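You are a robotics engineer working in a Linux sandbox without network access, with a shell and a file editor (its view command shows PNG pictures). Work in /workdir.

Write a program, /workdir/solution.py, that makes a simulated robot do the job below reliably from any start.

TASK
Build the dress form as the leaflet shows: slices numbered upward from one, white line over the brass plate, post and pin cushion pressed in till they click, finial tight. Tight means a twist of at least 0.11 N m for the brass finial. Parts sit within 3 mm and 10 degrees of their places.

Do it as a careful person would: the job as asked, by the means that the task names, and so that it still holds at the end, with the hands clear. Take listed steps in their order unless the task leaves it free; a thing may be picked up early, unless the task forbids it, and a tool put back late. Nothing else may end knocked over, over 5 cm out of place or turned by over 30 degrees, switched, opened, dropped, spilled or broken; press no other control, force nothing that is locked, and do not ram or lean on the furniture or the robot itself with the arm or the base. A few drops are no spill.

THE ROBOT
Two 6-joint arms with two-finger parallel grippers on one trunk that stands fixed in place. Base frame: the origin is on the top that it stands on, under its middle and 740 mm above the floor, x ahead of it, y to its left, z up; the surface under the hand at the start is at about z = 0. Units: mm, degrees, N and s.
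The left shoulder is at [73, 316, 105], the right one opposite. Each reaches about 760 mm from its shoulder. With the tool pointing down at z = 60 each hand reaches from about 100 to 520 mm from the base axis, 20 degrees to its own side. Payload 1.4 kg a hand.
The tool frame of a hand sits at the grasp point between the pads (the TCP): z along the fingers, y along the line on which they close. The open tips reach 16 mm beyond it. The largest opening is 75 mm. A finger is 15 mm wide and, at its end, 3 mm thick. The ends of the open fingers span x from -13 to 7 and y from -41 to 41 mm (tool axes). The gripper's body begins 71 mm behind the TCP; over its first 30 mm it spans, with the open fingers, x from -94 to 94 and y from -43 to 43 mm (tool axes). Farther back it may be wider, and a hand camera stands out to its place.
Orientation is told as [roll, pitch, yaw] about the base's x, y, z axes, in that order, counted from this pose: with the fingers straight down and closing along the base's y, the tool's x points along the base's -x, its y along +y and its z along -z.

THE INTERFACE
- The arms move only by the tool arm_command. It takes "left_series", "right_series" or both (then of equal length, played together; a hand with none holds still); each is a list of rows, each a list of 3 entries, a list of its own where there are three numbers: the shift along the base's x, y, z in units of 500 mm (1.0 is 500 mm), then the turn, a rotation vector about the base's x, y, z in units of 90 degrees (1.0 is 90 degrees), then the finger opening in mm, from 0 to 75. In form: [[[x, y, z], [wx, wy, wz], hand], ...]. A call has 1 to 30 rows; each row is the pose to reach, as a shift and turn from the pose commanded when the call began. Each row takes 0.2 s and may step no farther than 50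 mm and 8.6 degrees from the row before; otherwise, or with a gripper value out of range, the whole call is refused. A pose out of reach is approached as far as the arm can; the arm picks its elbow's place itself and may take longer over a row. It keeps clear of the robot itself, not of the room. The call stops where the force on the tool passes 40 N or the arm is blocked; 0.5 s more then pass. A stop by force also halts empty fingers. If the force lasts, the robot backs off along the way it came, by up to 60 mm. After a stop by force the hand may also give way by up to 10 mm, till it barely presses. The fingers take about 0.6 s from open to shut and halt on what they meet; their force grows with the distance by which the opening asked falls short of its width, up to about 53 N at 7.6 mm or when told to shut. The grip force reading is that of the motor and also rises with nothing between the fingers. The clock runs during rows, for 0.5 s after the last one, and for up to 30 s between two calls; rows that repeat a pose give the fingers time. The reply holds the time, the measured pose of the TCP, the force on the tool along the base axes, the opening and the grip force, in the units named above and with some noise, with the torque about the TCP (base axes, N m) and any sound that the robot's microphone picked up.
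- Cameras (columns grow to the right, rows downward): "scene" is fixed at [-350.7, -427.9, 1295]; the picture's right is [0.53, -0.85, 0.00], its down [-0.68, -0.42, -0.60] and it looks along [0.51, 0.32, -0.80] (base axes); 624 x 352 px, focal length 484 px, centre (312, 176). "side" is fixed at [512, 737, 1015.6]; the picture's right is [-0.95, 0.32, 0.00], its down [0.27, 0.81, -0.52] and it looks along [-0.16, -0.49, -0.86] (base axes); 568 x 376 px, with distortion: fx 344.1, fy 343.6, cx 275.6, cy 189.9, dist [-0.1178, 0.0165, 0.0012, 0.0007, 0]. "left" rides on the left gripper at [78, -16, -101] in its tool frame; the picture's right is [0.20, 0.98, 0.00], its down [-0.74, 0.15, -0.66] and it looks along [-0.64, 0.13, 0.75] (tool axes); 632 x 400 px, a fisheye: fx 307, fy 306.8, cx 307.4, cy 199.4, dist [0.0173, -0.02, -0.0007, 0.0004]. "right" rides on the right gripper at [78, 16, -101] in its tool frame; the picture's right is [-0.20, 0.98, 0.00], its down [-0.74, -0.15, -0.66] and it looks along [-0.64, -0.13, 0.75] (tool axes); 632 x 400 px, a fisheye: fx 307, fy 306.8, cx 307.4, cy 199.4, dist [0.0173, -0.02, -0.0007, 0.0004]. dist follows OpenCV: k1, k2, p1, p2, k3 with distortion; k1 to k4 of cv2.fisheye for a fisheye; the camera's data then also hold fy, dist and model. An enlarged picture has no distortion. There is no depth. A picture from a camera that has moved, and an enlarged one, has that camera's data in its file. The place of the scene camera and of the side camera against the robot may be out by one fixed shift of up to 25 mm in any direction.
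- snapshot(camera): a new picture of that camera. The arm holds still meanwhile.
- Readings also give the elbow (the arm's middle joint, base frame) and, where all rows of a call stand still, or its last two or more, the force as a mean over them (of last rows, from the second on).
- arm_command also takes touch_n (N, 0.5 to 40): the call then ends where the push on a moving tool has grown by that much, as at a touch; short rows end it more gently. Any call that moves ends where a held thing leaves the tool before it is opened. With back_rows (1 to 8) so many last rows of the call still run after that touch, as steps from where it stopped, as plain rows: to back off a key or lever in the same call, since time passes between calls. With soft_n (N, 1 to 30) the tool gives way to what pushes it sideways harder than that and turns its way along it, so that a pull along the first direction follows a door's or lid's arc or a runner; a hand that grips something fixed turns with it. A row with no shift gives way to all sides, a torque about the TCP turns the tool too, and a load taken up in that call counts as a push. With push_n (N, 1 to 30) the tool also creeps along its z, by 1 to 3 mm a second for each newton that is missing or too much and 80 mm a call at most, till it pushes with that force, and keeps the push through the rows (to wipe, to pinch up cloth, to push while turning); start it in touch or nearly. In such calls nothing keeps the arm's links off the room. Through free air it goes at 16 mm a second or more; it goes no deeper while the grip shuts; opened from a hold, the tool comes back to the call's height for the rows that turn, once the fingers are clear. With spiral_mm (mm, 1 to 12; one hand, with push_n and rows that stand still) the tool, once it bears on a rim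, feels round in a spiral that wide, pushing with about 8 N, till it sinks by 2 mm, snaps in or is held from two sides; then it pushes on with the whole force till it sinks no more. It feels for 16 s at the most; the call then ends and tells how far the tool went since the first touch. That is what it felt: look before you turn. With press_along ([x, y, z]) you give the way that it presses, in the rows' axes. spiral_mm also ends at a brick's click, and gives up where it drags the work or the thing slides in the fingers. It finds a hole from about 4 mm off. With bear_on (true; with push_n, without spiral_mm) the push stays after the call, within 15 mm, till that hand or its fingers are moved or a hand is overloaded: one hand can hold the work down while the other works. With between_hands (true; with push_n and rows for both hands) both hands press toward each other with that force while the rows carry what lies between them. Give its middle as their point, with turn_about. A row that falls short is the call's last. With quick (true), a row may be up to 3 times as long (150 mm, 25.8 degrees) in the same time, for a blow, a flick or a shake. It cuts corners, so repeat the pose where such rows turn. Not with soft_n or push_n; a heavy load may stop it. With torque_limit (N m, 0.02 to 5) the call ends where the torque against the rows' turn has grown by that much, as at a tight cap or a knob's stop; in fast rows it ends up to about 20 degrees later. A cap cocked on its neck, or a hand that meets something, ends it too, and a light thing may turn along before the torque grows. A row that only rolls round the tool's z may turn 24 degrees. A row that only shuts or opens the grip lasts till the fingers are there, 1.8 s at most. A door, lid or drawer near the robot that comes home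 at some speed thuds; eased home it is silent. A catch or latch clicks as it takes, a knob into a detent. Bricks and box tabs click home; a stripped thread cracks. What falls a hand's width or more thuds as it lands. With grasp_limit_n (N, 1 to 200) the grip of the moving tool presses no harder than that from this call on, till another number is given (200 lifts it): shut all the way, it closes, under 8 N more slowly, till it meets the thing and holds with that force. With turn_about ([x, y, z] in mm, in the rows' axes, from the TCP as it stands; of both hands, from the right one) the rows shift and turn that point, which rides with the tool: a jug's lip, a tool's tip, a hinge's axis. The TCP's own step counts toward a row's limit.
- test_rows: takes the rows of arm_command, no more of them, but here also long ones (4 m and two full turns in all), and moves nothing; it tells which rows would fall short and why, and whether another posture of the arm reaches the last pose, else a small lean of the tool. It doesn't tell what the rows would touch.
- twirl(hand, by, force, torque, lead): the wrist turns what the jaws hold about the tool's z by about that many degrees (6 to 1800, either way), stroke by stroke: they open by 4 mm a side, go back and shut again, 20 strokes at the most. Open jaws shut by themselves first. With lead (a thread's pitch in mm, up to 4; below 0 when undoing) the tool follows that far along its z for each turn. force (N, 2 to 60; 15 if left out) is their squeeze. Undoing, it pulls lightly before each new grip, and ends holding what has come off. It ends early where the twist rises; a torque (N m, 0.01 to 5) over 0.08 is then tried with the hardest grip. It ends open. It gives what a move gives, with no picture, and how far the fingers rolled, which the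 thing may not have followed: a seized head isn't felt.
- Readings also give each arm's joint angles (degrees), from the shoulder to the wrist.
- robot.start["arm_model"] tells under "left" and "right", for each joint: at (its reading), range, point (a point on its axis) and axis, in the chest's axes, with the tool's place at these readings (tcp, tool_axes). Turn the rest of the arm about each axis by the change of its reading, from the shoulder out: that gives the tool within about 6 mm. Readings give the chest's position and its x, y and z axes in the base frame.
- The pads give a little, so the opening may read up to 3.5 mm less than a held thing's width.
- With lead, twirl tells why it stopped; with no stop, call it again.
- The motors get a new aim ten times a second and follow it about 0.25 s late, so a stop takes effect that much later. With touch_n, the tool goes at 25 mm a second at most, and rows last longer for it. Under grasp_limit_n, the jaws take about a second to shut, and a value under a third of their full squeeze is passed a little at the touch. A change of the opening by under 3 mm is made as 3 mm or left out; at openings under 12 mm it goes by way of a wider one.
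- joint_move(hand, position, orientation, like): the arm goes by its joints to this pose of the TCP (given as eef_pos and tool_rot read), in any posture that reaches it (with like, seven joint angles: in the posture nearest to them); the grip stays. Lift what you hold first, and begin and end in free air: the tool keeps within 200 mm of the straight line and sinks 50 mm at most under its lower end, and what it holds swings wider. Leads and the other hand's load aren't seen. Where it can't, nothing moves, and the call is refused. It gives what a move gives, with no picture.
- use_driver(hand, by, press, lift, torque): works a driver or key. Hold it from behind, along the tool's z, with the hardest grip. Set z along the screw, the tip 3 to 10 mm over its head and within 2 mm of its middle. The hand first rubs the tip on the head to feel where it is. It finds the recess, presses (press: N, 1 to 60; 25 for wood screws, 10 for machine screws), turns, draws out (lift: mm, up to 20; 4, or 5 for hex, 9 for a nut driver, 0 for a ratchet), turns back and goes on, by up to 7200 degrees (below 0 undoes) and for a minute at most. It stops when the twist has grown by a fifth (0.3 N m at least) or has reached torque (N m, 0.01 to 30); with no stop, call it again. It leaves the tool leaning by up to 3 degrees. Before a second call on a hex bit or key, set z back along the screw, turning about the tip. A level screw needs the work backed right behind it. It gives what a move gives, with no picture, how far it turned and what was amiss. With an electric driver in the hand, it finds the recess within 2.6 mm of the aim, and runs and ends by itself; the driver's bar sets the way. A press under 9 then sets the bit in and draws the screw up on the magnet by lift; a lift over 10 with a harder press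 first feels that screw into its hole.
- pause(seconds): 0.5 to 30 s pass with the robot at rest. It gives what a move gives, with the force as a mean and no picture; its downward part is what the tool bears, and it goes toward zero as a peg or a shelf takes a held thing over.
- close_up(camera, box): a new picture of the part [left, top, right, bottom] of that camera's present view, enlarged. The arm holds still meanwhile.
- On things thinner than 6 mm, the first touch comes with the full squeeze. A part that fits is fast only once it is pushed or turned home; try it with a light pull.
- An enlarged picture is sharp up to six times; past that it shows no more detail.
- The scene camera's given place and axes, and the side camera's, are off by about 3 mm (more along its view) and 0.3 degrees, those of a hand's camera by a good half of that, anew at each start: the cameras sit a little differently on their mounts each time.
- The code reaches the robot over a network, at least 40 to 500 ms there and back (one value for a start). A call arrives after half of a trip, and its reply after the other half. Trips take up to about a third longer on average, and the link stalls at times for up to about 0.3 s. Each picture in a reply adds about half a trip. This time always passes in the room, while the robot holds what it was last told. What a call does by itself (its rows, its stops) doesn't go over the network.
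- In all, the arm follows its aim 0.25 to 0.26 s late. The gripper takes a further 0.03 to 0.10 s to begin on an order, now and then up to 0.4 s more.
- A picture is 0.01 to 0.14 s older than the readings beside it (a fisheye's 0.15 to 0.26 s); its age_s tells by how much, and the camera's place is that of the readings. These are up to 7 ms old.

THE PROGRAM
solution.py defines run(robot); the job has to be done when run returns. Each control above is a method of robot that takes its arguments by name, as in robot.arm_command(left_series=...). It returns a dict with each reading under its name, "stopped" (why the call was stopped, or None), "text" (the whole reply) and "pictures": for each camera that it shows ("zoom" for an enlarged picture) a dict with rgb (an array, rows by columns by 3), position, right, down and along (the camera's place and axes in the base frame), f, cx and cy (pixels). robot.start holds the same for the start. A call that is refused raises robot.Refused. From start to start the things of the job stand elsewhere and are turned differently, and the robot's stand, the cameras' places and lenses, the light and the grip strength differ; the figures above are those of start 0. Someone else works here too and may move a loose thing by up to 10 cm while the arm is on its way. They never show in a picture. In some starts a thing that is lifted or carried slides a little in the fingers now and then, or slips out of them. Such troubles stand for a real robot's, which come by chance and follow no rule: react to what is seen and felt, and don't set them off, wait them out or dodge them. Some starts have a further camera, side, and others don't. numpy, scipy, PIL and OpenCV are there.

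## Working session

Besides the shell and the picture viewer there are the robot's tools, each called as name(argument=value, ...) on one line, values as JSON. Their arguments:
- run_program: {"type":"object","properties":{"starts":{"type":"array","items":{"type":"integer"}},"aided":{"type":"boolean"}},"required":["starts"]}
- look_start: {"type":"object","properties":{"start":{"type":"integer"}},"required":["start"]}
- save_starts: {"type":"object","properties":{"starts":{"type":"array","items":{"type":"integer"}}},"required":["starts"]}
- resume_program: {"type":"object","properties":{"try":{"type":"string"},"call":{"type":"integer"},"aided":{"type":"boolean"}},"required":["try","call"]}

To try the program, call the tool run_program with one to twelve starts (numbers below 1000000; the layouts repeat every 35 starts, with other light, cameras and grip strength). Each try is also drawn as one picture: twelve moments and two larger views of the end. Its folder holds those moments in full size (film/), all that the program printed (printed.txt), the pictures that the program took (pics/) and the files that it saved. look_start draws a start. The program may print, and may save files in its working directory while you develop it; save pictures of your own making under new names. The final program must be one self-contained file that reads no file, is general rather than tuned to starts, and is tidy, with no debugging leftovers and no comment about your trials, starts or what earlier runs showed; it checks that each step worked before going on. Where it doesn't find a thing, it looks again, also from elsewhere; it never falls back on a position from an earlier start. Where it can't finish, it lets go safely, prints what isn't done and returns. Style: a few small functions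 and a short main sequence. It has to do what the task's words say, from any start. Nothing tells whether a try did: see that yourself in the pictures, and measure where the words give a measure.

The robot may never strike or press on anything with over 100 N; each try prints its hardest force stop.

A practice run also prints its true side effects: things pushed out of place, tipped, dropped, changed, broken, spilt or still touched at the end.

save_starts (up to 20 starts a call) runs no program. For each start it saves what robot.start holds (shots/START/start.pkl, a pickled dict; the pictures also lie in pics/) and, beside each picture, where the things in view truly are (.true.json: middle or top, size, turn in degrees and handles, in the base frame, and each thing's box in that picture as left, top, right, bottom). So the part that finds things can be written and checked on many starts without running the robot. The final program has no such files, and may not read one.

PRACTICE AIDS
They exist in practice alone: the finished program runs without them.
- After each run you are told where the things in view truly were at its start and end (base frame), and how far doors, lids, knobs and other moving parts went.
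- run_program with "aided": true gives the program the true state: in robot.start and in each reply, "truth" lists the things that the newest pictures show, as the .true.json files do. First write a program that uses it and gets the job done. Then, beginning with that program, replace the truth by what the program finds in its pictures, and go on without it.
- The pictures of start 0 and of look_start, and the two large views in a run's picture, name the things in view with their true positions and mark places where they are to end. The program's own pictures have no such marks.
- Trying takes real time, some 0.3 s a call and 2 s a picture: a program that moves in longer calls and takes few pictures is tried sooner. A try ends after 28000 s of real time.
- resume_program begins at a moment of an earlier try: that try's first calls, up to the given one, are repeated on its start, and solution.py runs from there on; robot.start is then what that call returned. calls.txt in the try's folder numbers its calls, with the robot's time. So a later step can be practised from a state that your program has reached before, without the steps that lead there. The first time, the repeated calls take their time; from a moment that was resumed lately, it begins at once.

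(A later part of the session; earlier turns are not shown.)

```bash
cd /workdir && ls && wc -l src/*.py && cat build.py && cat dev/trace.py dev/full.py dev/guard.py && cat mockall.py
```

```text
__pycache__
ba.py
build.py
data
dev
devlib.py
e1.py
fitm.py
kin.py
lib.py
meas.py
meas2.py
meas3.py
meas4.py
meas5.py
meas6.py
mock.py
mock2.py
mockall.py
mockdev.py
mont.py
pics
runs
sfm.py
shots
solution.py
src
start0
stats.py
sub.py
t1.py
t2.py
t3.py
t4.py
t5.py
t6.py
t7.py
t8.py
t9.py
t_ar.py
t_b.py
t_b2.py
t_bias.py
t_cov.py
t_cu.py
t_f.py
t_fin.py
t_g.py
t_held.py
t_in.py
t_keep.py
t_lf.py
t_ls.py
t_ls2.py
t_ls3.py
t_ls4.py
t_m.py
t_m5.py
t_map.py
t_mem.py
t_nip.py
t_o.py
t_pl.py
t_post.py
t_prof.py
t_s.py
t_s2.py
t_side.py
t_survey.py
t_tip.py
t_why.py
t_x.py
t_z.py
tr.sh
truth.py
v
   193 src/a_geom.py
   113 src/b_pic.py
   366 src/c_arm.py
   132 src/d_cal.py
   206 src/e_fit.py
   172 src/f_things.py
    87 src/g_bench.py
   120 src/h_table.py
   170 src/h_ufind.py
   122 src/h_view.py
   367 src/i_handle.py
   479 src/j_job.py
    65 src/k_main.py
  2592 total
import sys, glob
src=''.join(open(f).read() for f in sorted(glob.glob('/workdir/src/*.py')))
open('/workdir/lib.py','w').write(src)
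tail=''.join(open(f).read() for f in sys.argv[1:])
open('/workdir/solution.py','w').write(src+('\n\n'+tail if tail else ''))
print(len(src.splitlines()),'lines')
LOG = []
OUT = open("trace.txt", "w")


def trace(tag, what, **more):
    import pickle
    np.set_printoptions(suppress=True, precision=1, linewidth=250)
    if isinstance(what, Picture):
        strip = lambda p: {**p.__dict__, "_free": None, "_original": None, "mask": np.packbits(p.free), "rgb": cv2.imencode(".jpg", p.rgb, [1, 97, cv2.IMWRITE_JPEG_SAMPLING_FACTOR, cv2.IMWRITE_JPEG_SAMPLING_FACTOR_444])[1]}
        if "side" in more:
            more["side"] = strip(more["side"])
        with open("log.pkl", "ab") as f:
            pickle.dump((tag, strip(what), more), f)
        line = f"#{len(LOG)} {tag} {more.get('part')} score {more.get('score', 0):.2f}"
        LOG.append(tag)
        if "pose" in more:
            line += f" at {more['pose'][:3, 3]} lean {lean(more['pose']):.0f}"
        if "was" in more:
            line += f" moved {(more['pose'] - more['was'])[:3, 3]} {rotvec(more['pose'] @ inv(more['was']))}"
        if "target" in more:
            line += f" | {more['target'][0]} {more['target'][1][:3, 3]} {more['target'][2]:.2f}"
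    elif isinstance(what, Arm):
        line = f"{tag} {what.name} t={what.reply.get('t')} {what.pose[:3, 3]} F{what.value('wrist_force')} gap {what.value('finger_gap')} " + " ".join(
            f"{k}={np.round(v, 1) if not isinstance(v, str) else v}" for k, v in more.items())
    else:
        line = f"{tag} {what} {more}"
    print(line, file=OUT, flush=True)




class Counted:
    def __init__(self, robot, first=0):
        self._robot, self.calls, self.last = robot, first, robot.start
        self.start, self.Refused = robot.start, robot.Refused

    def __getattr__(self, name):
        def call(**k):
            reply = getattr(self._robot, name)(**k)
            self.calls += 1
            self.last = reply if "left_eef_pos" in reply else self.last
            heard = [l for l in reply.get("text", "").splitlines() if l.startswith("heard")]
            if "out of reach" in reply.get("text", ""):
                print("!! short", self.calls, [l[:400] for l in reply["text"].splitlines() if "out of reach" in l], file=OUT, flush=True)
            if heard or reply.get("stopped"):
                print(f"!! call {self.calls} t={reply.get('t')} {heard} {reply.get('stopped')}", file=OUT, flush=True)
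            return reply
        return call


def plain(o):
    if isinstance(o, Picture):
        return ("Picture", {**o.__dict__, "_free": None, "_smoothed": {}})
    if isinstance(o, Ground):
        return ("Ground", o.heights.astype(np.float16))
    return ("raw", o)


def unplain(o):
    if o[0] == "Picture":
        p = Picture.__new__(Picture)
        p.__dict__.update(o[1])
        return p
    return Ground(o[1]) if o[0] == "Ground" else o[1]


def checkpoint(bench, name):
    import pickle, time
    robot = bench.arms[0].robot
    robot.pause(seconds=0.5)
    state = dict(calls=robot.calls, t=robot.last.get("t"), start=(robot.start["arm_model"], {k: v for k, v in robot.start.items() if k not in ("pictures", "truth")}, {n: robot.start["pictures"][n] for n in ("left", "right")}), key=list(robot.last["left_eef_pos"]) + list(robot.last["right_eef_pos"]), name=name,
                 arms=[{k: plain(v) for k, v in a.__dict__.items() if k not in ("robot", "reply", "load", "fisheye")} for a in bench.arms],
                 loads=[a.load and a.load.name for a in bench.arms],
                 bench={k: plain(v) for k, v in bench.__dict__.items() if isinstance(v, (Ground, float, int, np.ndarray))},
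                 parts=[{k: v for k, v in p.__dict__.items() if k not in ("shape", "solid", "seat", "waist", "depth", "discs")} for p in bench.parts + [bench.base]])
    import gzip
    pickle.dump(state, gzip.open(f"ckpt_{robot.calls}_{state['t']}.pkz", "wb", 1))
    print(f"== checkpoint call {robot.calls} t={state['t']} cpu={time.process_time():.0f} before {name}", file=OUT, flush=True)


def restored(robot):
    import pickle, glob, gzip
    now = robot.start
    for f in sorted(glob.glob("/workdir/runs/*/ckpt_*.pkz"), reverse=True):
        if abs(float(f[:-4].split("_")[-1]) - now["t"]) > 0.3:
            continue
        state = pickle.load(gzip.open(f, "rb"))
        if abs(state["t"] - now["t"]) < 0.3 and np.abs(np.subtract(state["key"], list(now["left_eef_pos"]) + list(now["right_eef_pos"]))).max() < 1:
            break
    else:
        assert now["t"] < 5, "no checkpoint here"
        return None
    import os
    calls = [int(l.split()[0]) for l in open(os.path.dirname(f) + "/calls.txt") if "pause" in l and abs(float(l.split()[1]) - state["t"]) < 0.3]
    robot = Counted(robot, calls[0])
    robot.start = {**state["start"][1], "pictures": state["start"][2]}
    bench = Bench(robot)
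    for arm, d, load in zip(bench.arms, state["arms"], state["loads"]):
        arm.__dict__.update({k: unplain(v) for k, v in d.items()})
        arm.reply, arm.load = now, next((p for p in bench.parts if p.name == load), None)
        if arm.aim.ndim == 2:
            arm.reckon()
    bench.__dict__.update({k: unplain(v) for k, v in state["bench"].items()})
    for p, d in zip(bench.parts + [bench.base], state["parts"]):
        p.__dict__.update(d)
    print("restored", f, state["name"], file=OUT, flush=True)
    return bench


_persist = persist


def persist(bench, step, *args, **k):
    import time
    trace("==", step.__name__, part=args and args[0].name, cpu=round(time.process_time()))
    _persist(bench, step, *args, **k)
    checkpoint(bench, f"after {step.__name__} {args and args[0].name}")


def run(robot):
    bench = restored(robot) or Bench(Counted(robot))
    try:
        if bench.centre is None:
            persist(bench, survey)
            import pickle
            pickle.dump((bench.arms[0].robot.start, [{**p.__dict__, "_free": None, "_smoothed": {}} for p in bench.pictures]), open("survey2.pkl", "wb"))
        if not bench.cushion.mounted:
            if not getattr(bench, "located", 0):
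                bench.located = 1
                persist(bench, locate_all)
            if STOP == "locate":
                return
            persist(bench, clear_way)
            persist(bench, turn_base)
        for part in bench.parts:
            if not part.mounted:
                persist(bench, mount, part)
            if part.name == STOP:
                return
        print("The dress form is built.")
    except Missing as reason:
        print(f"Giving up, as {reason}. Not mounted:", ", ".join(part.name for part in bench.parts if not part.mounted))
    leave(bench)
    trace("end", bench.arms[0], calls=bench.arms[0].robot.calls)


STOP = None


_run = run


def run(robot):
    import traceback
    try:
        _run(robot)
    except Exception as e:
        open("crash.txt", "w").write(traceback.format_exc())
        print("CRASH", repr(e)[:200])
import sys,os,time,pickle,traceback
from mock import *
import devlib
def world(k,g,bench):
    b,_=devlib.mapped(k); F=pickle.load(open(f'/workdir/data/found{k}.pkl','rb'))
    for a,c in zip(bench.arms,b.arms): a.errors,a.stand=c.errors,c.stand
    bench.centre,bench.wood,bench.sheet=b.centre,b.wood,b.sheet; bench.floor,bench.fixed=g['Ground'](b.floor.heights),g['Ground'](b.fixed.heights)
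    for p in bench.parts+[bench.base]: p.pose=F[p.name]
    if bench.post.pose[1,2]>0: bench.post.pose=turned(bench.post.pose,UP*180,bench.post.middle)
def setup(k):
    os.makedirs(f'/tmp/mock{k}',exist_ok=True); os.chdir(f'/tmp/mock{k}')
    r=Mock(pickle.load(open(f'/workdir/shots/{k}/start.pkl','rb')))
    g={'__name__':'lib'}; exec(compile(open('/workdir/lib.py').read(),'/workdir/lib.py','exec'),g); fake(g,r)
    out=open('trace.txt','w'); notes=[]
    def trace(tag,what,**m):
        if tag in('restage','fetch','FAILED'): notes.append((tag,what,m)); print(tag,getattr(what,'name',what),m,file=out,flush=True)
        if tag=='FAILED': print(traceback.format_exc(),file=out,flush=True)
    g['trace']=trace; g['merit']=lambda *a:1.0; g['print']=lambda *a:notes.append(('print',' '.join(map(str,a)),0))
    st=g['stroke']; g['stroke']=lambda *a:(st(*a),True)[1]; fg=g['finial_gap']; g['finial_gap']=lambda *a:(fg(*a),2)[1]
    def seek(bench,part):
        if part.pose is None: part.pose=shifted(last[part.name],2*(part.hints[0]-apply(last[part.name],UP*part.height/2))*[1,1,0]); part.pose=g['grounded'](part,part.pose,bench.floor); part.hints=[]
    last={}; lose=g['Thing'].lose; g['Thing'].lose=lambda s,*h:(last.__setitem__(s.name,s.pose),lose(s,*h)); g['seek']=seek
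    g['examine_post']=lambda b:None; g['survey']=lambda bench:world(k,g,bench)
    return r,g,notes
if __name__=='__main__':
    for k in map(int,sys.argv[1:]):
        t=time.time(); r,g,notes=setup(k)
        try: g['run'](r)
        except Exception: traceback.print_exc(limit=-3)
        print(k,'calls',r.calls,f't{time.time()-t:.0f}','restaged:',[m['part'].replace('slice ','s') for tag,_,m in notes if tag=='restage'],
              'costly:',[(m['part'],round(m['cost'][0],1)) for tag,_,m in notes if tag=='fetch' and m['cost'][0]>7],sorted({w[:70] for tag,w,_ in notes if tag=='print'}),flush=True)
```

```bash
cd /workdir && cat src/i_handle.py src/j_job.py src/k_main.py
```

```text
# ---------------------------------------------------------------- taking and leaving things

def pinch(point, azimuth, tilt, depth):
    """The hand's pose that has a point between its pads, with the fingertips at most so far below it."""
    sine, cosine = np.sin(np.radians(tilt)), max(0.1, np.cos(np.radians(tilt)))
    toward_edge = np.clip(tilt / 8, -4, 4) if depth < 8 else 0
    beyond = np.clip((depth - (7 - abs(toward_edge)) * abs(sine)) / cosine, 2, 10)
    return tool(point + 0.3 * toward_edge * toward(azimuth), azimuth, tilt) @ frame(at=(-toward_edge, 0, beyond - 16))


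def hole_pinch(part, azimuth, tilt, side):
    """The hand's pose that has one fingertip's corner in a slice's hole and the other one outside its wall."""
    outward = toward(azimuth + 90 * side)
    bottom, top = (np.max(outline @ outward) for outline in np.split(part.solid, 2))
    ahead, down, _ = HOLE * toward(2 * tilt)
    corner = outward * (HOLE + top + (bottom - top) * down / SLICE) / 2 - ahead * toward(azimuth) + UP * (SLICE - down)
    return tool(corner, azimuth, tilt) @ frame(at=(-7, 0, -16))


def hover(hand, by=60.0):
    """The hand's pose drawn up and back from a grasp."""
    return shifted(hand, by * unit(UP - hand[..., :3, 2]))


def taper(part, outward):
    """By what angle a slice's wall leans inward on the side that faces a direction."""
    bottom, top = (np.max(outward @ outline.T, -1) for outline in np.split(part.solid, 2))
    return np.degrees(np.arctan2(bottom - top, SLICE))


def wedge(part, grasp):
    """The angle by which a pinch on a slice has to rely on friction."""
    closing = grasp[..., :3, 1]
    outward = closing * np.sign(-inv(grasp)[..., 1, 3:])
    angle = np.where(by_hole(part, grasp), taper(part, outward), taper(part, closing) + taper(part, -closing)) / 2
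    return angle * np.sign(-grasp[..., 2, 2])


def slice_grasps(part, azimuths):
    middle = (part.solid.min(0) + part.solid.max(0)) / 2 * [1, 0, 0]
    outer = itertools.product([middle + UP * (part.waist + up) for up in (0, 3)], azimuths, range(-40, 55, 5))
    inner = itertools.product(azimuths, range(25, 55, 5), (1, -1))
    found = np.array([pinch(*way, part.depth) for way in outer] + [hole_pinch(part, *way) for way in inner])
    return found[(width(part, found) < 67) & (wedge(part, found) < np.where(by_hole(part, found), 10, 14))]


def grasps(part):
    """Poses of the hand on a part, in the part's frame."""
    if part.name == "post":
        ways = itertools.product(np.outer(range(110, 171, 15), UP), range(0, 360, 90), [*range(-100, -40, 5), *range(60, 105, 5)])
        return np.array([tool(*way) for way in ways]) @ frame(at=-12 * UP)
    if part.number:
        flip, found = frame(rot([180, 0, 0]), UP * SLICE), slice_grasps(part, range(0, 360, 90))
        overturned = replace(part, solid=apply(flip, part.solid[::-1]))
        return found if lean(part.pose) < 90 else np.concatenate([found, flip @ slice_grasps(overturned, (90, 270))])
    tilts = range(-30, 55, 5) if lean(part.pose) < 45 else range(-180, 180, 10)
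    ways = itertools.product([UP * (part.waist + up) for up in (0, 2)], range(0, 360, 15), tilts)
    return np.array([pinch(*way, part.depth) for way in ways])


def by_hole(part, grasp):
    return (np.abs(apply(inv(grasp), UP[None] * SLICE)[..., 0, 1]) > 8.5) & bool(part.number)


def width(part, grasp):
    beside = np.abs(apply(inv(grasp), UP[None] * SLICE)[..., 0, 1])
    return np.where(by_hole(part, grasp), 2 * (beside - HOLE), np.ptp(apply(inv(grasp), part.solid)[..., 1], axis=-1))


def opening(part, grasp):
    return float(min(75, np.max(width(part, grasp) + np.where(by_hole(part, grasp), 7, 12))))


def strain(arm, poses, beyond=9):
    """Grows as poses come near the ends of the arm's joints."""
    return np.nan_to_num((np.clip(1 - leeway(arm.joints_for(poses)) / 15, 0, 1) ** 2).sum(-1), nan=beyond)


def grasp_costs(room, part, hands, choices):
    """How awkward it is to take or leave a part with each of these poses of the hand; inf where it is barred."""
    margin = np.full(len(hands), -1.0)
    widths = np.round(width(part, choices))
    for size in np.unique(widths):
        same = widths == size
        margin[same] = room.margin(hands[same], opening(part, choices[same]))
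        for by in (20, 60):
            same &= margin > 0
            if same.any():
                margin[same] = np.minimum(margin[same], room.margin(hover(hands[same], by), opening(part, choices[same])))
    askew = np.abs(hands[:, 2, 1])
    return np.where(margin > 0, 8 / np.maximum(margin, 1) + strain(room.arm, hands) + strain(room.arm, hover(hands, 70)).clip(0, 2) + 3 * askew ** 2, np.inf)


def preference(part, choices, tilt):
    """Dislike of grasps for leaning otherwise than wished and for pinching a part away from its waist."""
    leaning = np.degrees(np.arctan2(-choices[:, 2, 0], -choices[:, 2, 2]))
    if part.name == "post":
        return np.abs(choices[:, 2, 3] + 12 * choices[:, 2, 2] - part.waist) / 20 + np.abs(np.abs(leaning) - 65) / 20
    shallow = apply(choices, [(7, 0, 16), (-7, 0, 16)])[..., 2].min(1) - part.waist + part.depth
    cost = np.abs(leaning - tilt) / 15 + np.clip(shallow, 0, 3) * (part.depth < 8) + 0.7 * (width(part, choices) > 59)
    if part.number:
        cost = np.where(by_hole(part, choices), 3 + np.abs(leaning - 42) / 10, cost) + np.maximum(wedge(part, choices), 0) ** 2 / 20
    return cost


def worn(part, choices):
    """Dislike of grasps that are like those that have already failed."""
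    return sum(0.7 * (apart(choices, grasp)[1] < 12) for grasp in part.tried)


def look_at(bench, arm, part):
    """Measures a part that lies on the table before the hand."""
    picture, was = arm.close_up(part.middle, part.radius + 12), part.pose
    if part is bench.post:
        guess = Guess(part, was, [picture], (2, 4, 0.6, 0.5, 0.5, 1), flat(part.middle, heading(was[:3, 2])))
    else:
        guess = Guess(part, was, [picture], (5, 5, 1.5, 2, 2, 5 if part.number or lean(was) > 45 else 0.1))
    fit = locate(guess)
    value = merit(bench, part, fit, [picture])
    trace("look", picture, part=part.name, pose=fit.pose, score=value, was=was)
    if value < (0.7 if part.number else 0.45):
        part.miss()
        raise Failed(f"the {part.name} is not where it was")
    part.pose = fit.pose


def approach(arm, hand, hole):
    """Takes the open fingers from above to a grasp. Tells if they got there."""
    if hole:
        for _ in range(3):
            arm.settle(shifted(hand, 9 * UP))
            arm.line(shifted(hand, -2 * UP), step=3, rest=1)
            if abs((inv(hand) @ arm.pose)[1, 3]) < 1.8:
                break
    else:
        arm.settle(hover(hand, 20))
        arm.line(hand, step=6, rest=1)
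        if apart(arm.pose, hand)[0] < 7:
            arm.settle(hand, within=1, tries=2)
    trace("at", arm, off=(inv(hand) @ arm.pose)[:3, 3])
    return apart(arm.pose, hand)[0] < 4.5


def reach_for(bench, arm, part, grasp, gap):
    """Brings the hand over a part and looks at it from close by. Returns the hand's pose on the part."""
    part.tried.append(grasp)
    arm.grip(gap)
    bench.move(arm, hover(part.pose @ grasp))
    arm.settle(hover(part.pose @ grasp), within=2)
    look_at(bench, arm, part)
    return part.pose @ grasp


def take(bench, arm, part, grasp):
    """Grasps a part and lifts it."""
    hand = reach_for(bench, arm, part, grasp, opening(part, grasp))
    force = 200 if part in (bench.cushion, bench.post, bench.finial) else 20 if by_hole(part, grasp) else 30
    if not (approach(arm, hand, by_hole(part, grasp)) and -6 < arm.grip(0, force) - width(part, grasp) < 3):
        arm.grip(opening(part, grasp))
        arm.line(hover(hand), rest=1)
        raise Failed(f"the fingers missed the {part.name}")
    trace("gripped", arm, want=width(part, grasp))
    arm.load, arm.held = part, inv(arm.pose) @ part.pose
    arm.held[1, 3] = inv(grasp)[1, 3]
    arm.line(hover(hand), rest=1)
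    check_held(arm)


def held_guess(arm, pictures):
    """How the load is thought to be held; a single picture tells little about how far off a plain part is."""
    farther = 2.5 if arm.load.number or len(pictures) > 1 else 0.7
    spread = (2.5, 0.7, farther, 1.5, 3, 1.5) if arm.load.name != "post" else (4, 0.5, 4, 0.7, 2, 0.7)
    return Guess(arm.load, arm.pose @ arm.held, pictures, spread, arm.pose @ frame(rot([0, -35, 0]), UP * 10))


def check_held(arm, picture=None):
    """Measures how the hand holds its load."""
    part, hand = arm.load, arm.pose
    picture = picture or arm.close_up(hand[:3, 3], min(part.radius + 8, 60))
    sideways, most = ((0, 10, -10), 40) if part.number else ((0,), 80)
    turns = itertools.product(sideways, range(-most, most + 1, 10), sideways)
    fit = locate_widely(held_guess(arm, [picture]), turns, (5, 2, 5, 5, 5, 5), 0.45 if part.name == "post" else 0.75)
    trace("held", picture, part=part.name, pose=fit.pose, score=fit.score, was=hand @ arm.held)
    if fit.score < 0.42:
        raise Failed(f"the {part.name} is not in the fingers as it should be")
    arm.held = inv(hand) @ fit.pose


def release(arm):
    """Opens the fingers and draws the hand back from what it held."""
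    part, hand = arm.load, arm.pose
    part.pose, arm.load = hand @ arm.held, None
    arm.grip(opening(part, inv(arm.held)))
    arm.reckon()
    arm.line(hover(hand), step=10, rest=1)


def put(bench, arm, pose):
    """Sets the load down on the table."""
    part = arm.load
    bench.move(arm, hover(pose @ inv(arm.held)))
    with contextlib.suppress(Failed):
        check_held(arm)
    hand = pose @ inv(arm.held)
    arm.settle(hover(hand, 15), within=1.5)
    arm.line(shifted(hand, -1.5 * UP), step=4, rest=1)
    trace("put", arm, off=(inv(hand) @ arm.pose)[:3, 3])
    release(arm)
    part.pose = pose
    if part.number and 45 < lean(pose) < 135:
        part.lose()
    else:
        with contextlib.suppress(Failed):
            look_at(bench, arm, part)
    seek(bench, part)


def put_back(bench, arm):
    """Sets the load down where it came from; if it has turned in the fingers, as nearly level as the hand can."""
    part, room = arm.load, bench.room(arm, arm.load, alone=True)
    poses = turned(part.pose, np.outer(sorted(range(-90, 91, 5), key=abs), (part.pose @ inv(arm.held))[:3, 1]), part.middle)
    poses = shifted(poses, UP * (part.points[:, 2].min() - apply(poses, part.solid)[..., 2:].min(1)))
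    hands = poses @ inv(arm.held)
    put(bench, arm, poses[np.argmax(room.margin([hands, hover(hands)], opening(part, inv(arm.held))).min(0) > 0)])


def stances(part):
    """Ways to leave a part: turn, height over the floor and dislike. An overturned slice is left to topple right side up."""
    if lean(part.pose) < 45:
        return [((0, 0, 0), 0, 0)]
    if part.number:
        return [((side * angle, 0, 0), 12, (angle - 60) / 3) for angle in (60, 65, 70, 75) for side in (1, -1)] + [((180, 0, 0), 0, 20)]
    return [((0, rest, 0), 0, 8 * bool(rest)) for rest in part.rests[:2]]


def berths(bench, part):
    """Poses in which a part may be left on a level, free place, and how much each one's place and stance are disliked."""
    floor, centre = bench.floor, bench.base.pose[:3, 3]
    steps = cv2.morphologyEx(floor.heights, cv2.MORPH_GRADIENT, np.ones((3, 3))) > 2
    level, room = Ground.distances(steps), Ground.distances(bench.things(part).with_solid(oval(1, SWEEP) + centre).heights > 0)
    spots, found = floor.surface[105::10, ::10].reshape(-1, 3), []
    spots = spots[(room.at(spots) > 20) & (norm(spots - bench.builder.foot) < 620)]
    for (turn, height, dislike), yaw in itertools.product(stances(part), range(0, 360, 20)):
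        stance = grounded(part, frame(rot(UP * yaw) @ rot(turn)) @ frame(at=-UP * part.height / 2), Ground())
        points = spots[:, None] + apply(stance, part.solid)
        around = room.at(points).min(1)
        good = (level.at(points).min(1) > 6) & (around > 12)
        found.append((shifted(stance, spots[good] + height * UP), 40 / np.minimum(around[good], 80), np.full(good.sum(), dislike)))
    poses, places, dislike = map(np.concatenate, zip(*found))
    places += np.abs(norm(poses[:, :3, 3] - bench.builder.foot) - 340) / 150 + norm(poses[:, :3, 3] - part.middle) / 600
    return poses, places + bench.rng.uniform(0, 0.5, len(poses)), dislike


def easiest(arm, floor, poses, choices, costs):
    """For each pose of a part, the grasp that suits the arm best on a bare floor: its cost and its index."""
    if len(poses) > 500:
        return map(np.concatenate, zip(*(easiest(arm, floor, half, choices, costs) for half in np.array_split(poses, 2))))
    hands = poses[:, None] @ choices
    corners = np.reshape(arm.hand_solids(30)[-5:], (-1, 3))
    lowest = (hands[..., 2, :3] @ corners.T).min(-1) + hands[..., 2, 3]
    fits = (lowest > floor.at(poses[:, None, :3, 3])) & (np.abs(hands[..., 2, 1]) < 0.2)
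    total = np.full(fits.shape, np.inf)
    total[fits] = strain(arm, hands[fits], np.inf)
    return (total + costs).min(1), (total + costs).argmin(1)


def picks(bench, arm, part, built=False):
    """The easiest grasps by which an arm can take a part, and their costs."""
    choices, room = grasps(part), bench.room(arm, part, alone=True, built=built)
    costs = grasp_costs(room, part, part.pose @ choices, choices) + preference(part, choices, 15) + worn(part, choices)
    best = np.argsort(costs)[:min(40, np.isfinite(costs).sum())]
    return choices[best], costs[best]


def restage(bench, part, wanted, wishes, built=False):
    """Moves a part to where the building arm can take it by a wanted grasp, or at least toward there."""
    builder, plans, few = bench.builder, [], np.argsort(wishes + bench.rng.uniform(0, 1, len(wishes)))[:100]
    wanted, wishes = wanted[few], wishes[few]
    poses, places, dislike = berths(bench, part)
    dislike = dislike + places
    for arm in bench.arms:
        choices, costs = picks(bench, arm, part, built=False)
        if not len(choices):
            continue
        spins = flat(np.zeros(3), np.add.outer([90, 270], -heading(choices[:, :3, 1])).reshape(-1, 1) * (not part.number))
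        choices, costs = np.concatenate([choices] * 2), np.tile(costs, 2)
        near = np.argsort(places + np.clip(norm(poses[:, :3, 3] - arm.foot) - 520, 0, None) / 20)[:3000]
        leave, way = easiest(arm, bench.floor, poses[near], spins @ choices, costs)
        after, aim = easiest(builder, bench.floor, poses[near], wanted, wishes)
        best = np.argsort(dislike[near] + leave + np.minimum(after, 30))[:300]
        ends, way, aim = poses[near[best]] @ spins[way[best]], way[best], aim[best]
        after = wishes[aim] + grasp_costs(bench.room(builder, part, alone=True, built=built), part, poses[near[best]] @ wanted[aim], wanted[aim])
        total = dislike[near[best]] + costs[way] + np.minimum(after, 30)
        total += grasp_costs(bench.room(arm, part, alone=True), part, ends @ choices[way], choices[way])
        plans.append((total.min(), arm, choices[way[total.argmin()]], ends[total.argmin()]))
< truncated lines 298-570 >
...costs[i])[:4]:
            if costs[i, k] < 9 and room.margin([shifted(hands[i, k], UP * up) for up in (18, 4 if by_hole(part, choices[i]) else -8)], opening(part, choices[i])).min() >= 4:
                costs[i, np.arange(len(places)) != k] = np.inf
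                break
        else:
            costs[i] = np.inf
    return costs


def fetch(bench, part):
    """Gets a part into the building arm's hand, held so that it can be mounted."""
    arm = bench.builder
    seek(bench, part)
    if part is bench.post:
        examine_post(bench)
    for _ in range(4):
        choices, room = grasps(part), bench.room(arm, part, alone=True)
        costs = placing_costs(bench, room, part, choices).min(1) + preference(part, choices, 10 if part is bench.cushion else 40)
        choices, costs = choices[np.isfinite(costs)], costs[np.isfinite(costs)]
        if not len(choices):
            raise Failed(f"the {part.name} cannot be brought to its place")
        total = costs + grasp_costs(room, part, part.pose @ choices, choices) + worn(part, choices)
        if total.min() < costs.min() + 6 + len(part.tried):
            trace("fetch", arm, part=part.name, cost=(total.min(), costs.min()), tilt=lean(choices[total.argmin()] @ np.diag([1, -1, -1, 1])))
            take(bench, arm, part, choices[total.argmin()])
            return arm
        restage(bench, part, choices[costs < costs.min() + 3], costs[costs < costs.min() + 3])
    raise Failed(f"the {part.name} cannot be grasped the right way")


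def summit(bench):
    """What shows of the post's upper end, as a thing to aim at."""
    post, last = bench.post, [part for part in bench.parts if part.mounted][-1]
    top = 0 if last is post else last.seat[2, 3] + last.height
    shape = [post.shape[post.shape[:, 2] > top]]
    if top > POST - 25:
        shape.append(last.shape + np.pad(last.seat[:3, 3], (0, 10)))
    return Thing("post", np.concatenate(shape), post.solid, seat=post.seat)


def bring(bench, arm, height):
    """Takes the load over its seat, in the way that suits the grasp. Returns its place at that height, in the base's frame."""
    part = arm.load
    costs = placing_costs(bench, bench.room(arm, part, alone=True), part, inv(arm.held)[None])[0]
    if not np.isfinite(costs).any():
        raise Failed(f"the {part.name} sits badly in the fingers")
    place = places_for(part, height)[costs.argmin()]
    bench.move(arm, shifted(bench.base.pose @ place @ inv(arm.held), UP * (entry_height(bench, part) + 18 - height)))
    watch(bench, arm, apply(bench.base.pose, place[:3, 3]))
    check_held(arm)
    return place


def insert(bench, part, enter, above=5.0):
    """Fetches a part, holds it right over what it goes on and lets it enter there; if it does not, it is aimed anew."""
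    arm, height = fetch(bench, part), entry_height(bench, part)
    for _ in range(4):
        place = bring(bench, arm, height + above)
        align(bench, arm, summit(bench) if height == POST else bench.base, place)
        entry, arm.sounds = shifted(bench.base.pose @ place @ inv(arm.held), -UP * above), ""
        if enter(bench, arm, entry):
            return release(arm)
        trace("STUCK", arm)
        arm.line(shifted(arm.goal, UP * (entry - arm.goal)[2, 3] + 18 * UP), step=5, rest=1)
        check_held(arm)
    raise Failed(f"the {part.name} does not go into its place")


def onto_pin(bench, arm, entry):
    sink(arm, entry, 0, steer=True)
    sink(arm, entry, 11.5)
    return press_home(arm)


def into_socket(bench, arm, entry):
    if sink(arm, entry, 4, steer=True) and not sink(arm, entry, SOCKET - 3):
        ease(arm, 8)
    return depth_of(arm, entry) > 14


def onto_tip(bench, arm, entry):
    sink(arm, entry, 0, steer=True)
    if not sink(arm, entry, 9):
        ease(arm, 8)
    return depth_of(arm, entry) > 3


def over_post(bench, arm, entry):
    """Guides the load down the post as far as the hand can; a round part that binds frees itself when it is let go."""
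    part = arm.load
    if by_hole(part, inv(arm.held)):
        return sink(arm, entry, 7.5, steer=True)
    room = bench.room(arm, *(other for other in bench.parts if other is not bench.post))
    depths = np.arange(1, POST - part.seat[2, 3], 3.0)
    clear = room.margin(shifted(entry, -UP * depths[:, None]), opening(part, inv(arm.held))) >= 4
    depth = depths[np.logical_and.accumulate(clear)].max(initial=8)
    if not sink(arm, entry, min(depth, 10), steer=True):
        return False
    if not sink(arm, entry, min(depth, 22)):
        wiggle(arm, bench.base.middle)
        ease(arm, 6)
        if not sink(arm, entry, min(depth, 22)):
            ease(arm, 9)
            return not part.number
    stopped = arm.line(shifted(arm.goal, UP * (depth_of(arm, entry) - depth)), step=5, touch_n=5)
    trace("down", arm, depth=depth_of(arm, entry), want=depth, off=(arm.pose - entry)[:2, 3], stopped=str(stopped))
    return True


def mount_cushion(bench, cushion):
    insert(bench, cushion, onto_pin)


def backed(hand, by):
    return shifted(hand, -by * hand[..., :3, 2])


def mount_post(bench, post):
    """Stands the post in its socket, and then takes it by its top to press it home."""
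    arm = bench.builder
    if post.pose is None or lean(post.pose) > 20:
        insert(bench, post, into_socket, 9)
    post.pose = bench.base.pose @ frame(at=UP * 4)
    choices = np.array([pinch(UP * (POST - below), azimuth, tilt, 9) for azimuth in range(0, 360, 90) for tilt in (10, 15, 20, 25) for below in (55, 65)])
    hands, radial = post.pose @ choices, heading(post.pose[:3, 3] - arm.foot)
    cost = strain(arm, hands) + strain(arm, backed(hands, 30)) + np.abs(choices[:, 2, 2] + 1) * 10 + np.abs(wrap(heading(-hands[:, :3, 0]) - radial)) / 30
    before = shifted(hands[cost.argmin()], -55 * toward(heading(-hands[cost.argmin(), :3, 0])) - 20 * UP)
    arm.grip(40)
    bench.move(arm, before)
    arm.settle(before, within=1.5)
    picture = arm.close_up(apply(post.pose, UP * 170), 45)
    fit = locate(Guess(post, post.pose, [picture], (5, 5, 0.3, 1.5, 1.5, 1), post.pose @ frame(at=UP * 200)), tries=4)
    trace("top", picture, part="post", pose=fit.pose, score=fit.score, was=post.pose)
    if fit.score < 0.35:
        post.lose()
        raise Failed("the post does not stand in its socket")
    arm.line(fit.pose @ choices[cost.argmin()], step=6, rest=1)
    arm.settle(fit.pose @ choices[cost.argmin()])
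    holding = arm.grip(0) > 5
    arm.line(hands[cost.argmin()], step=2, rest=1)
    clicked = holding and press_home(arm)
    arm.grip(40)
    arm.line(before, rest=1)
    if not clicked:
        raise Failed("the post does not click")


def on_post(bench, part, height):
    """Looks from the side for a part on the post, at about a height over the base. Returns its pose or None."""
    pose = bench.base.pose @ places_for(part, height)[0]
    arm, point = bench.other(bench.builder), apply(pose, UP * part.height)
    viewpoint(bench, arm, around(point, 25), lambda sights, distances: distances / 250 + 2 * np.abs(sights[:, 2] - 0.65))
    post = apply(bench.base.pose, box((-5, 5), (-5, 5), (height + part.height, POST)).reshape(-1, 3))
    picture = arm.close_up(point, part.radius + 18)
    picture.pose = shifted(picture.pose, bench.discord)
    picture = picture.without([post, *bench.other(arm).hulls], 0.5)
    guess = Guess(part, pose, [picture], (2.5, 2.5, 3, 1, 1, 2 if part.number else 0.1))
    seated = height == part.seat[2, 3]
    fit = locate(guess) if seated else locate_widely(guess, itertools.product((0, 12, -12), (0, 12, -12), (0,)), (3, 3, 5, 6, 6, 6))
    value = merit(bench, part, fit, [picture])
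    trace("seat", picture, part=part.name, pose=fit.pose, score=fit.score, was=pose, merit=value)
    return fit.pose if max(value, fit.score - 0.05) > 0.4 and abs((fit.pose - pose)[2, 3]) < (5 if seated else 12) else None


def shake_down(bench, part):
    """Pinches a part that has caught on the post's tip, and wiggles it."""
    arm = free_arm(bench, part.middle)
    hand = pinch(part.middle, heading(part.middle - arm.foot), 45, 6)
    arm.grip(75)
    bench.move(arm, backed(hand, 45))
    arm.line(hand, step=6, rest=1)
    arm.grip(0, 6)
    wiggle(arm, part.middle)
    arm.grip(75)
    arm.line(backed(hand, 45), rest=1)


def settled(bench, part):
    """Tells if a part sits in its place on the post; one that has caught on the tip is shaken down first."""
    for _ in range(3):
        if on_post(bench, part, part.seat[2, 3]) is not None:
            return True
        part.pose = on_post(bench, part, SHOULDER_AT)
        if part.pose is None:
            break
        shake_down(bench, part)
    part.hints.append((0.3, bench.base.middle * [1, 1, 0], 150))
    part.pose = None
    return False


def mount_on_post(bench, part):
    """Threads a part on the post, unless it has got there already after it left the hand."""
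    if not (part.pose is None and part.tried and settled(bench, part)):
        insert(bench, part, over_post)
        part.pose = bench.base.pose @ part.seat
        if not settled(bench, part):
            raise Failed(f"the {part.name} is not in its place")


def finial_gap(bench, arm):
    """Measures the finial on the tip. Returns its height over the neck ring."""
    finial, ring = bench.finial, bench.parts[-2]
    picture = arm.close_up(finial.middle - 6 * UP, 40)
    fit = locate_widely(Guess(finial, flat(finial.pose[:3, 3]), [picture], (2, 2, 2, 0.3, 0.3, 0.1)), [(0, 0, 0)], (9, 9, 1, 0.3, 0.3, 0.1))
    trace("finial", picture, part="finial", pose=fit.pose, score=fit.score, was=flat(finial.pose[:3, 3]))
    if fit.score < 0.4:
        finial.lose()
        raise Failed("the finial is not on the tip")
    finial.pose = fit.pose
    below = locate(Guess(ring, flat([*fit.pose[:2, 3], ring.pose[2, 3]]), [picture.without([finial.points], 0.5)], (0.5, 0.5, 2, 0.3, 0.3, 0.1)))
    return (fit.pose - below.pose)[2, 3] - ring.height


def swing_range(bench, arm, hand):
    """The angles between which the hand can swing about the post's axis."""
    angles, room = np.arange(-52, 53, 4.0), bench.room(arm, *bench.parts[-3:], bench.post)
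    poses = np.array([turned(hand, UP * angle, bench.finial.middle) for angle in angles])
    free = (room.margin(poses, 36) >= 8) & (strain(arm, poses) + strain(arm, shifted(poses, -10 * UP)) < 2)
    stretches, _ = ndimage.label(free)
    angles = angles[stretches == stretches[len(angles) // 2]]
    if not free[len(free) // 2] or np.ptp(angles) < 30:
        raise Failed("no room to turn the finial")
    return angles.min(), angles.max()


def swing(arm, hand, axis, end, **options):
    """Swings the hand about an upright axis to an angle from a pose."""
    start = wrap(heading(arm.pose[:3, 1]) - heading(hand[:3, 1]))
    angles = np.linspace(start, end, int(abs(end - start) / (4 if options else 7)) + 2)[1:]
    arm.reckon()
    return arm.follow([turned(hand, UP * angle, axis) for angle in angles], rest=2, **options)


def stroke(arm, hand, axis, start, end, torque):
    """Turns the finial by one stroke. Tells if that was ended by the torque."""
    swing(arm, hand, axis, start)
    arm.settle(turned(hand, UP * start, axis), 1.2, 3)
    arm.grip(0, 40)
    T0 = arm.value("wrist_torque")
    stopped = swing(arm, shifted(hand, -0.5 * UP), axis, end, torque_limit=torque)
    trace("swing", arm, a=wrap(heading(arm.pose[:3, 1]) - heading(hand[:3, 1])), T0=100 * T0, T=100 * arm.value("wrist_torque"), stopped=str(stopped))
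    arm.grip(36)
    return "torque" in str(stopped)


def mount_finial(bench, finial):
    """Sets the finial on the tip and screws it down till two strokes in a row end at the torque."""
    if finial.tried and finial.last_pose[2, 3] > POST / 2:
        finial.pose = on_post(bench, finial, finial.last_pose[2, 3] - bench.base.pose[2, 3])
    if finial.pose is None or finial.pose[2, 3] < POST / 2:
        insert(bench, finial, onto_tip)
    arm, stops = free_arm(bench, finial.middle), 0

    def hand():
        return pinch(apply(finial.pose, UP * 9), heading(finial.middle - arm.foot), 65, 6)

    arm.grip(36)
    bench.move(arm, backed(hand(), 45))
    finial_gap(bench, arm)
    low, high = swing_range(bench, arm, hand())
    arm.line(hand(), step=8, rest=1)
    try:
        for _ in range(int(4000 / (high - low))):
            gap = finial_gap(bench, arm)
            trace("gap", round(gap, 1))
            if stops >= 2 and gap < 4.5:
                return
            if stops >= 2:
                stroke(arm, hand(), finial.middle, low, high, 0.35)
                stops = 0
            else:
                stops = (stops + 1) * stroke(arm, hand(), finial.middle, high, low, 0.18)
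        raise Failed("the finial does not get tight")
    finally:
        arm.reckon()
        arm.line(backed(arm.pose, 45), rest=1)


# ---------------------------------------------------------------- the main sequence

def mount(bench, part):
    steps = {bench.cushion: mount_cushion, bench.post: mount_post, bench.finial: mount_finial}
    steps.get(part, mount_on_post)(bench, part)
    part.mounted, part.pose = True, bench.base.pose @ part.seat


def locate_all(bench):
    """Takes a closer look for whatever the survey did not show."""
    for thing in (bench.base, *bench.parts):
        seek(bench, thing)
    examine_post(bench)


def free_hands(bench):
    """Puts back what the hands still hold."""
    for arm in bench.arms:
        arm.reckon()
        if arm.gap == 0:
            with contextlib.suppress(Failed):
                arm.line(shifted(arm.pose, 30 * UP), step=6, rest=1)
        if arm.load:
            put_back(bench, arm)


def persist(bench, step, *args, attempts=7):
    """Does a step; where it goes wrong, frees the hands, looks at the base and tries again."""
    for attempt in range(attempts):
        try:
            if attempt:
                free_hands(bench)
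            if attempt and step is not survey:
                check_base(bench)
            return step(bench, *args)
        except (Failed, bench.arms[0].robot.Refused) as failure:
            print("Trying again:", failure)
            trace("FAILED", failure)
    raise Missing(f"it went wrong {attempts} times")


def leave(bench):
    """Takes both hands, empty, away from the work."""
    with contextlib.suppress(Failed):
        free_hands(bench)
    for arm in bench.arms:
        with contextlib.suppress(Failed):
            bench.park(arm)


def run(robot):
    bench = Bench(robot)
    try:
        persist(bench, survey)
        persist(bench, locate_all)
        persist(bench, clear_way)
        persist(bench, turn_base)
        for part in bench.parts:
            persist(bench, mount, part)
        print("The dress form is built.")
    except Missing as reason:
        print(f"Giving up, as {reason}. Not mounted:", ", ".join(part.name for part in bench.parts if not part.mounted))
    leave(bench)
```

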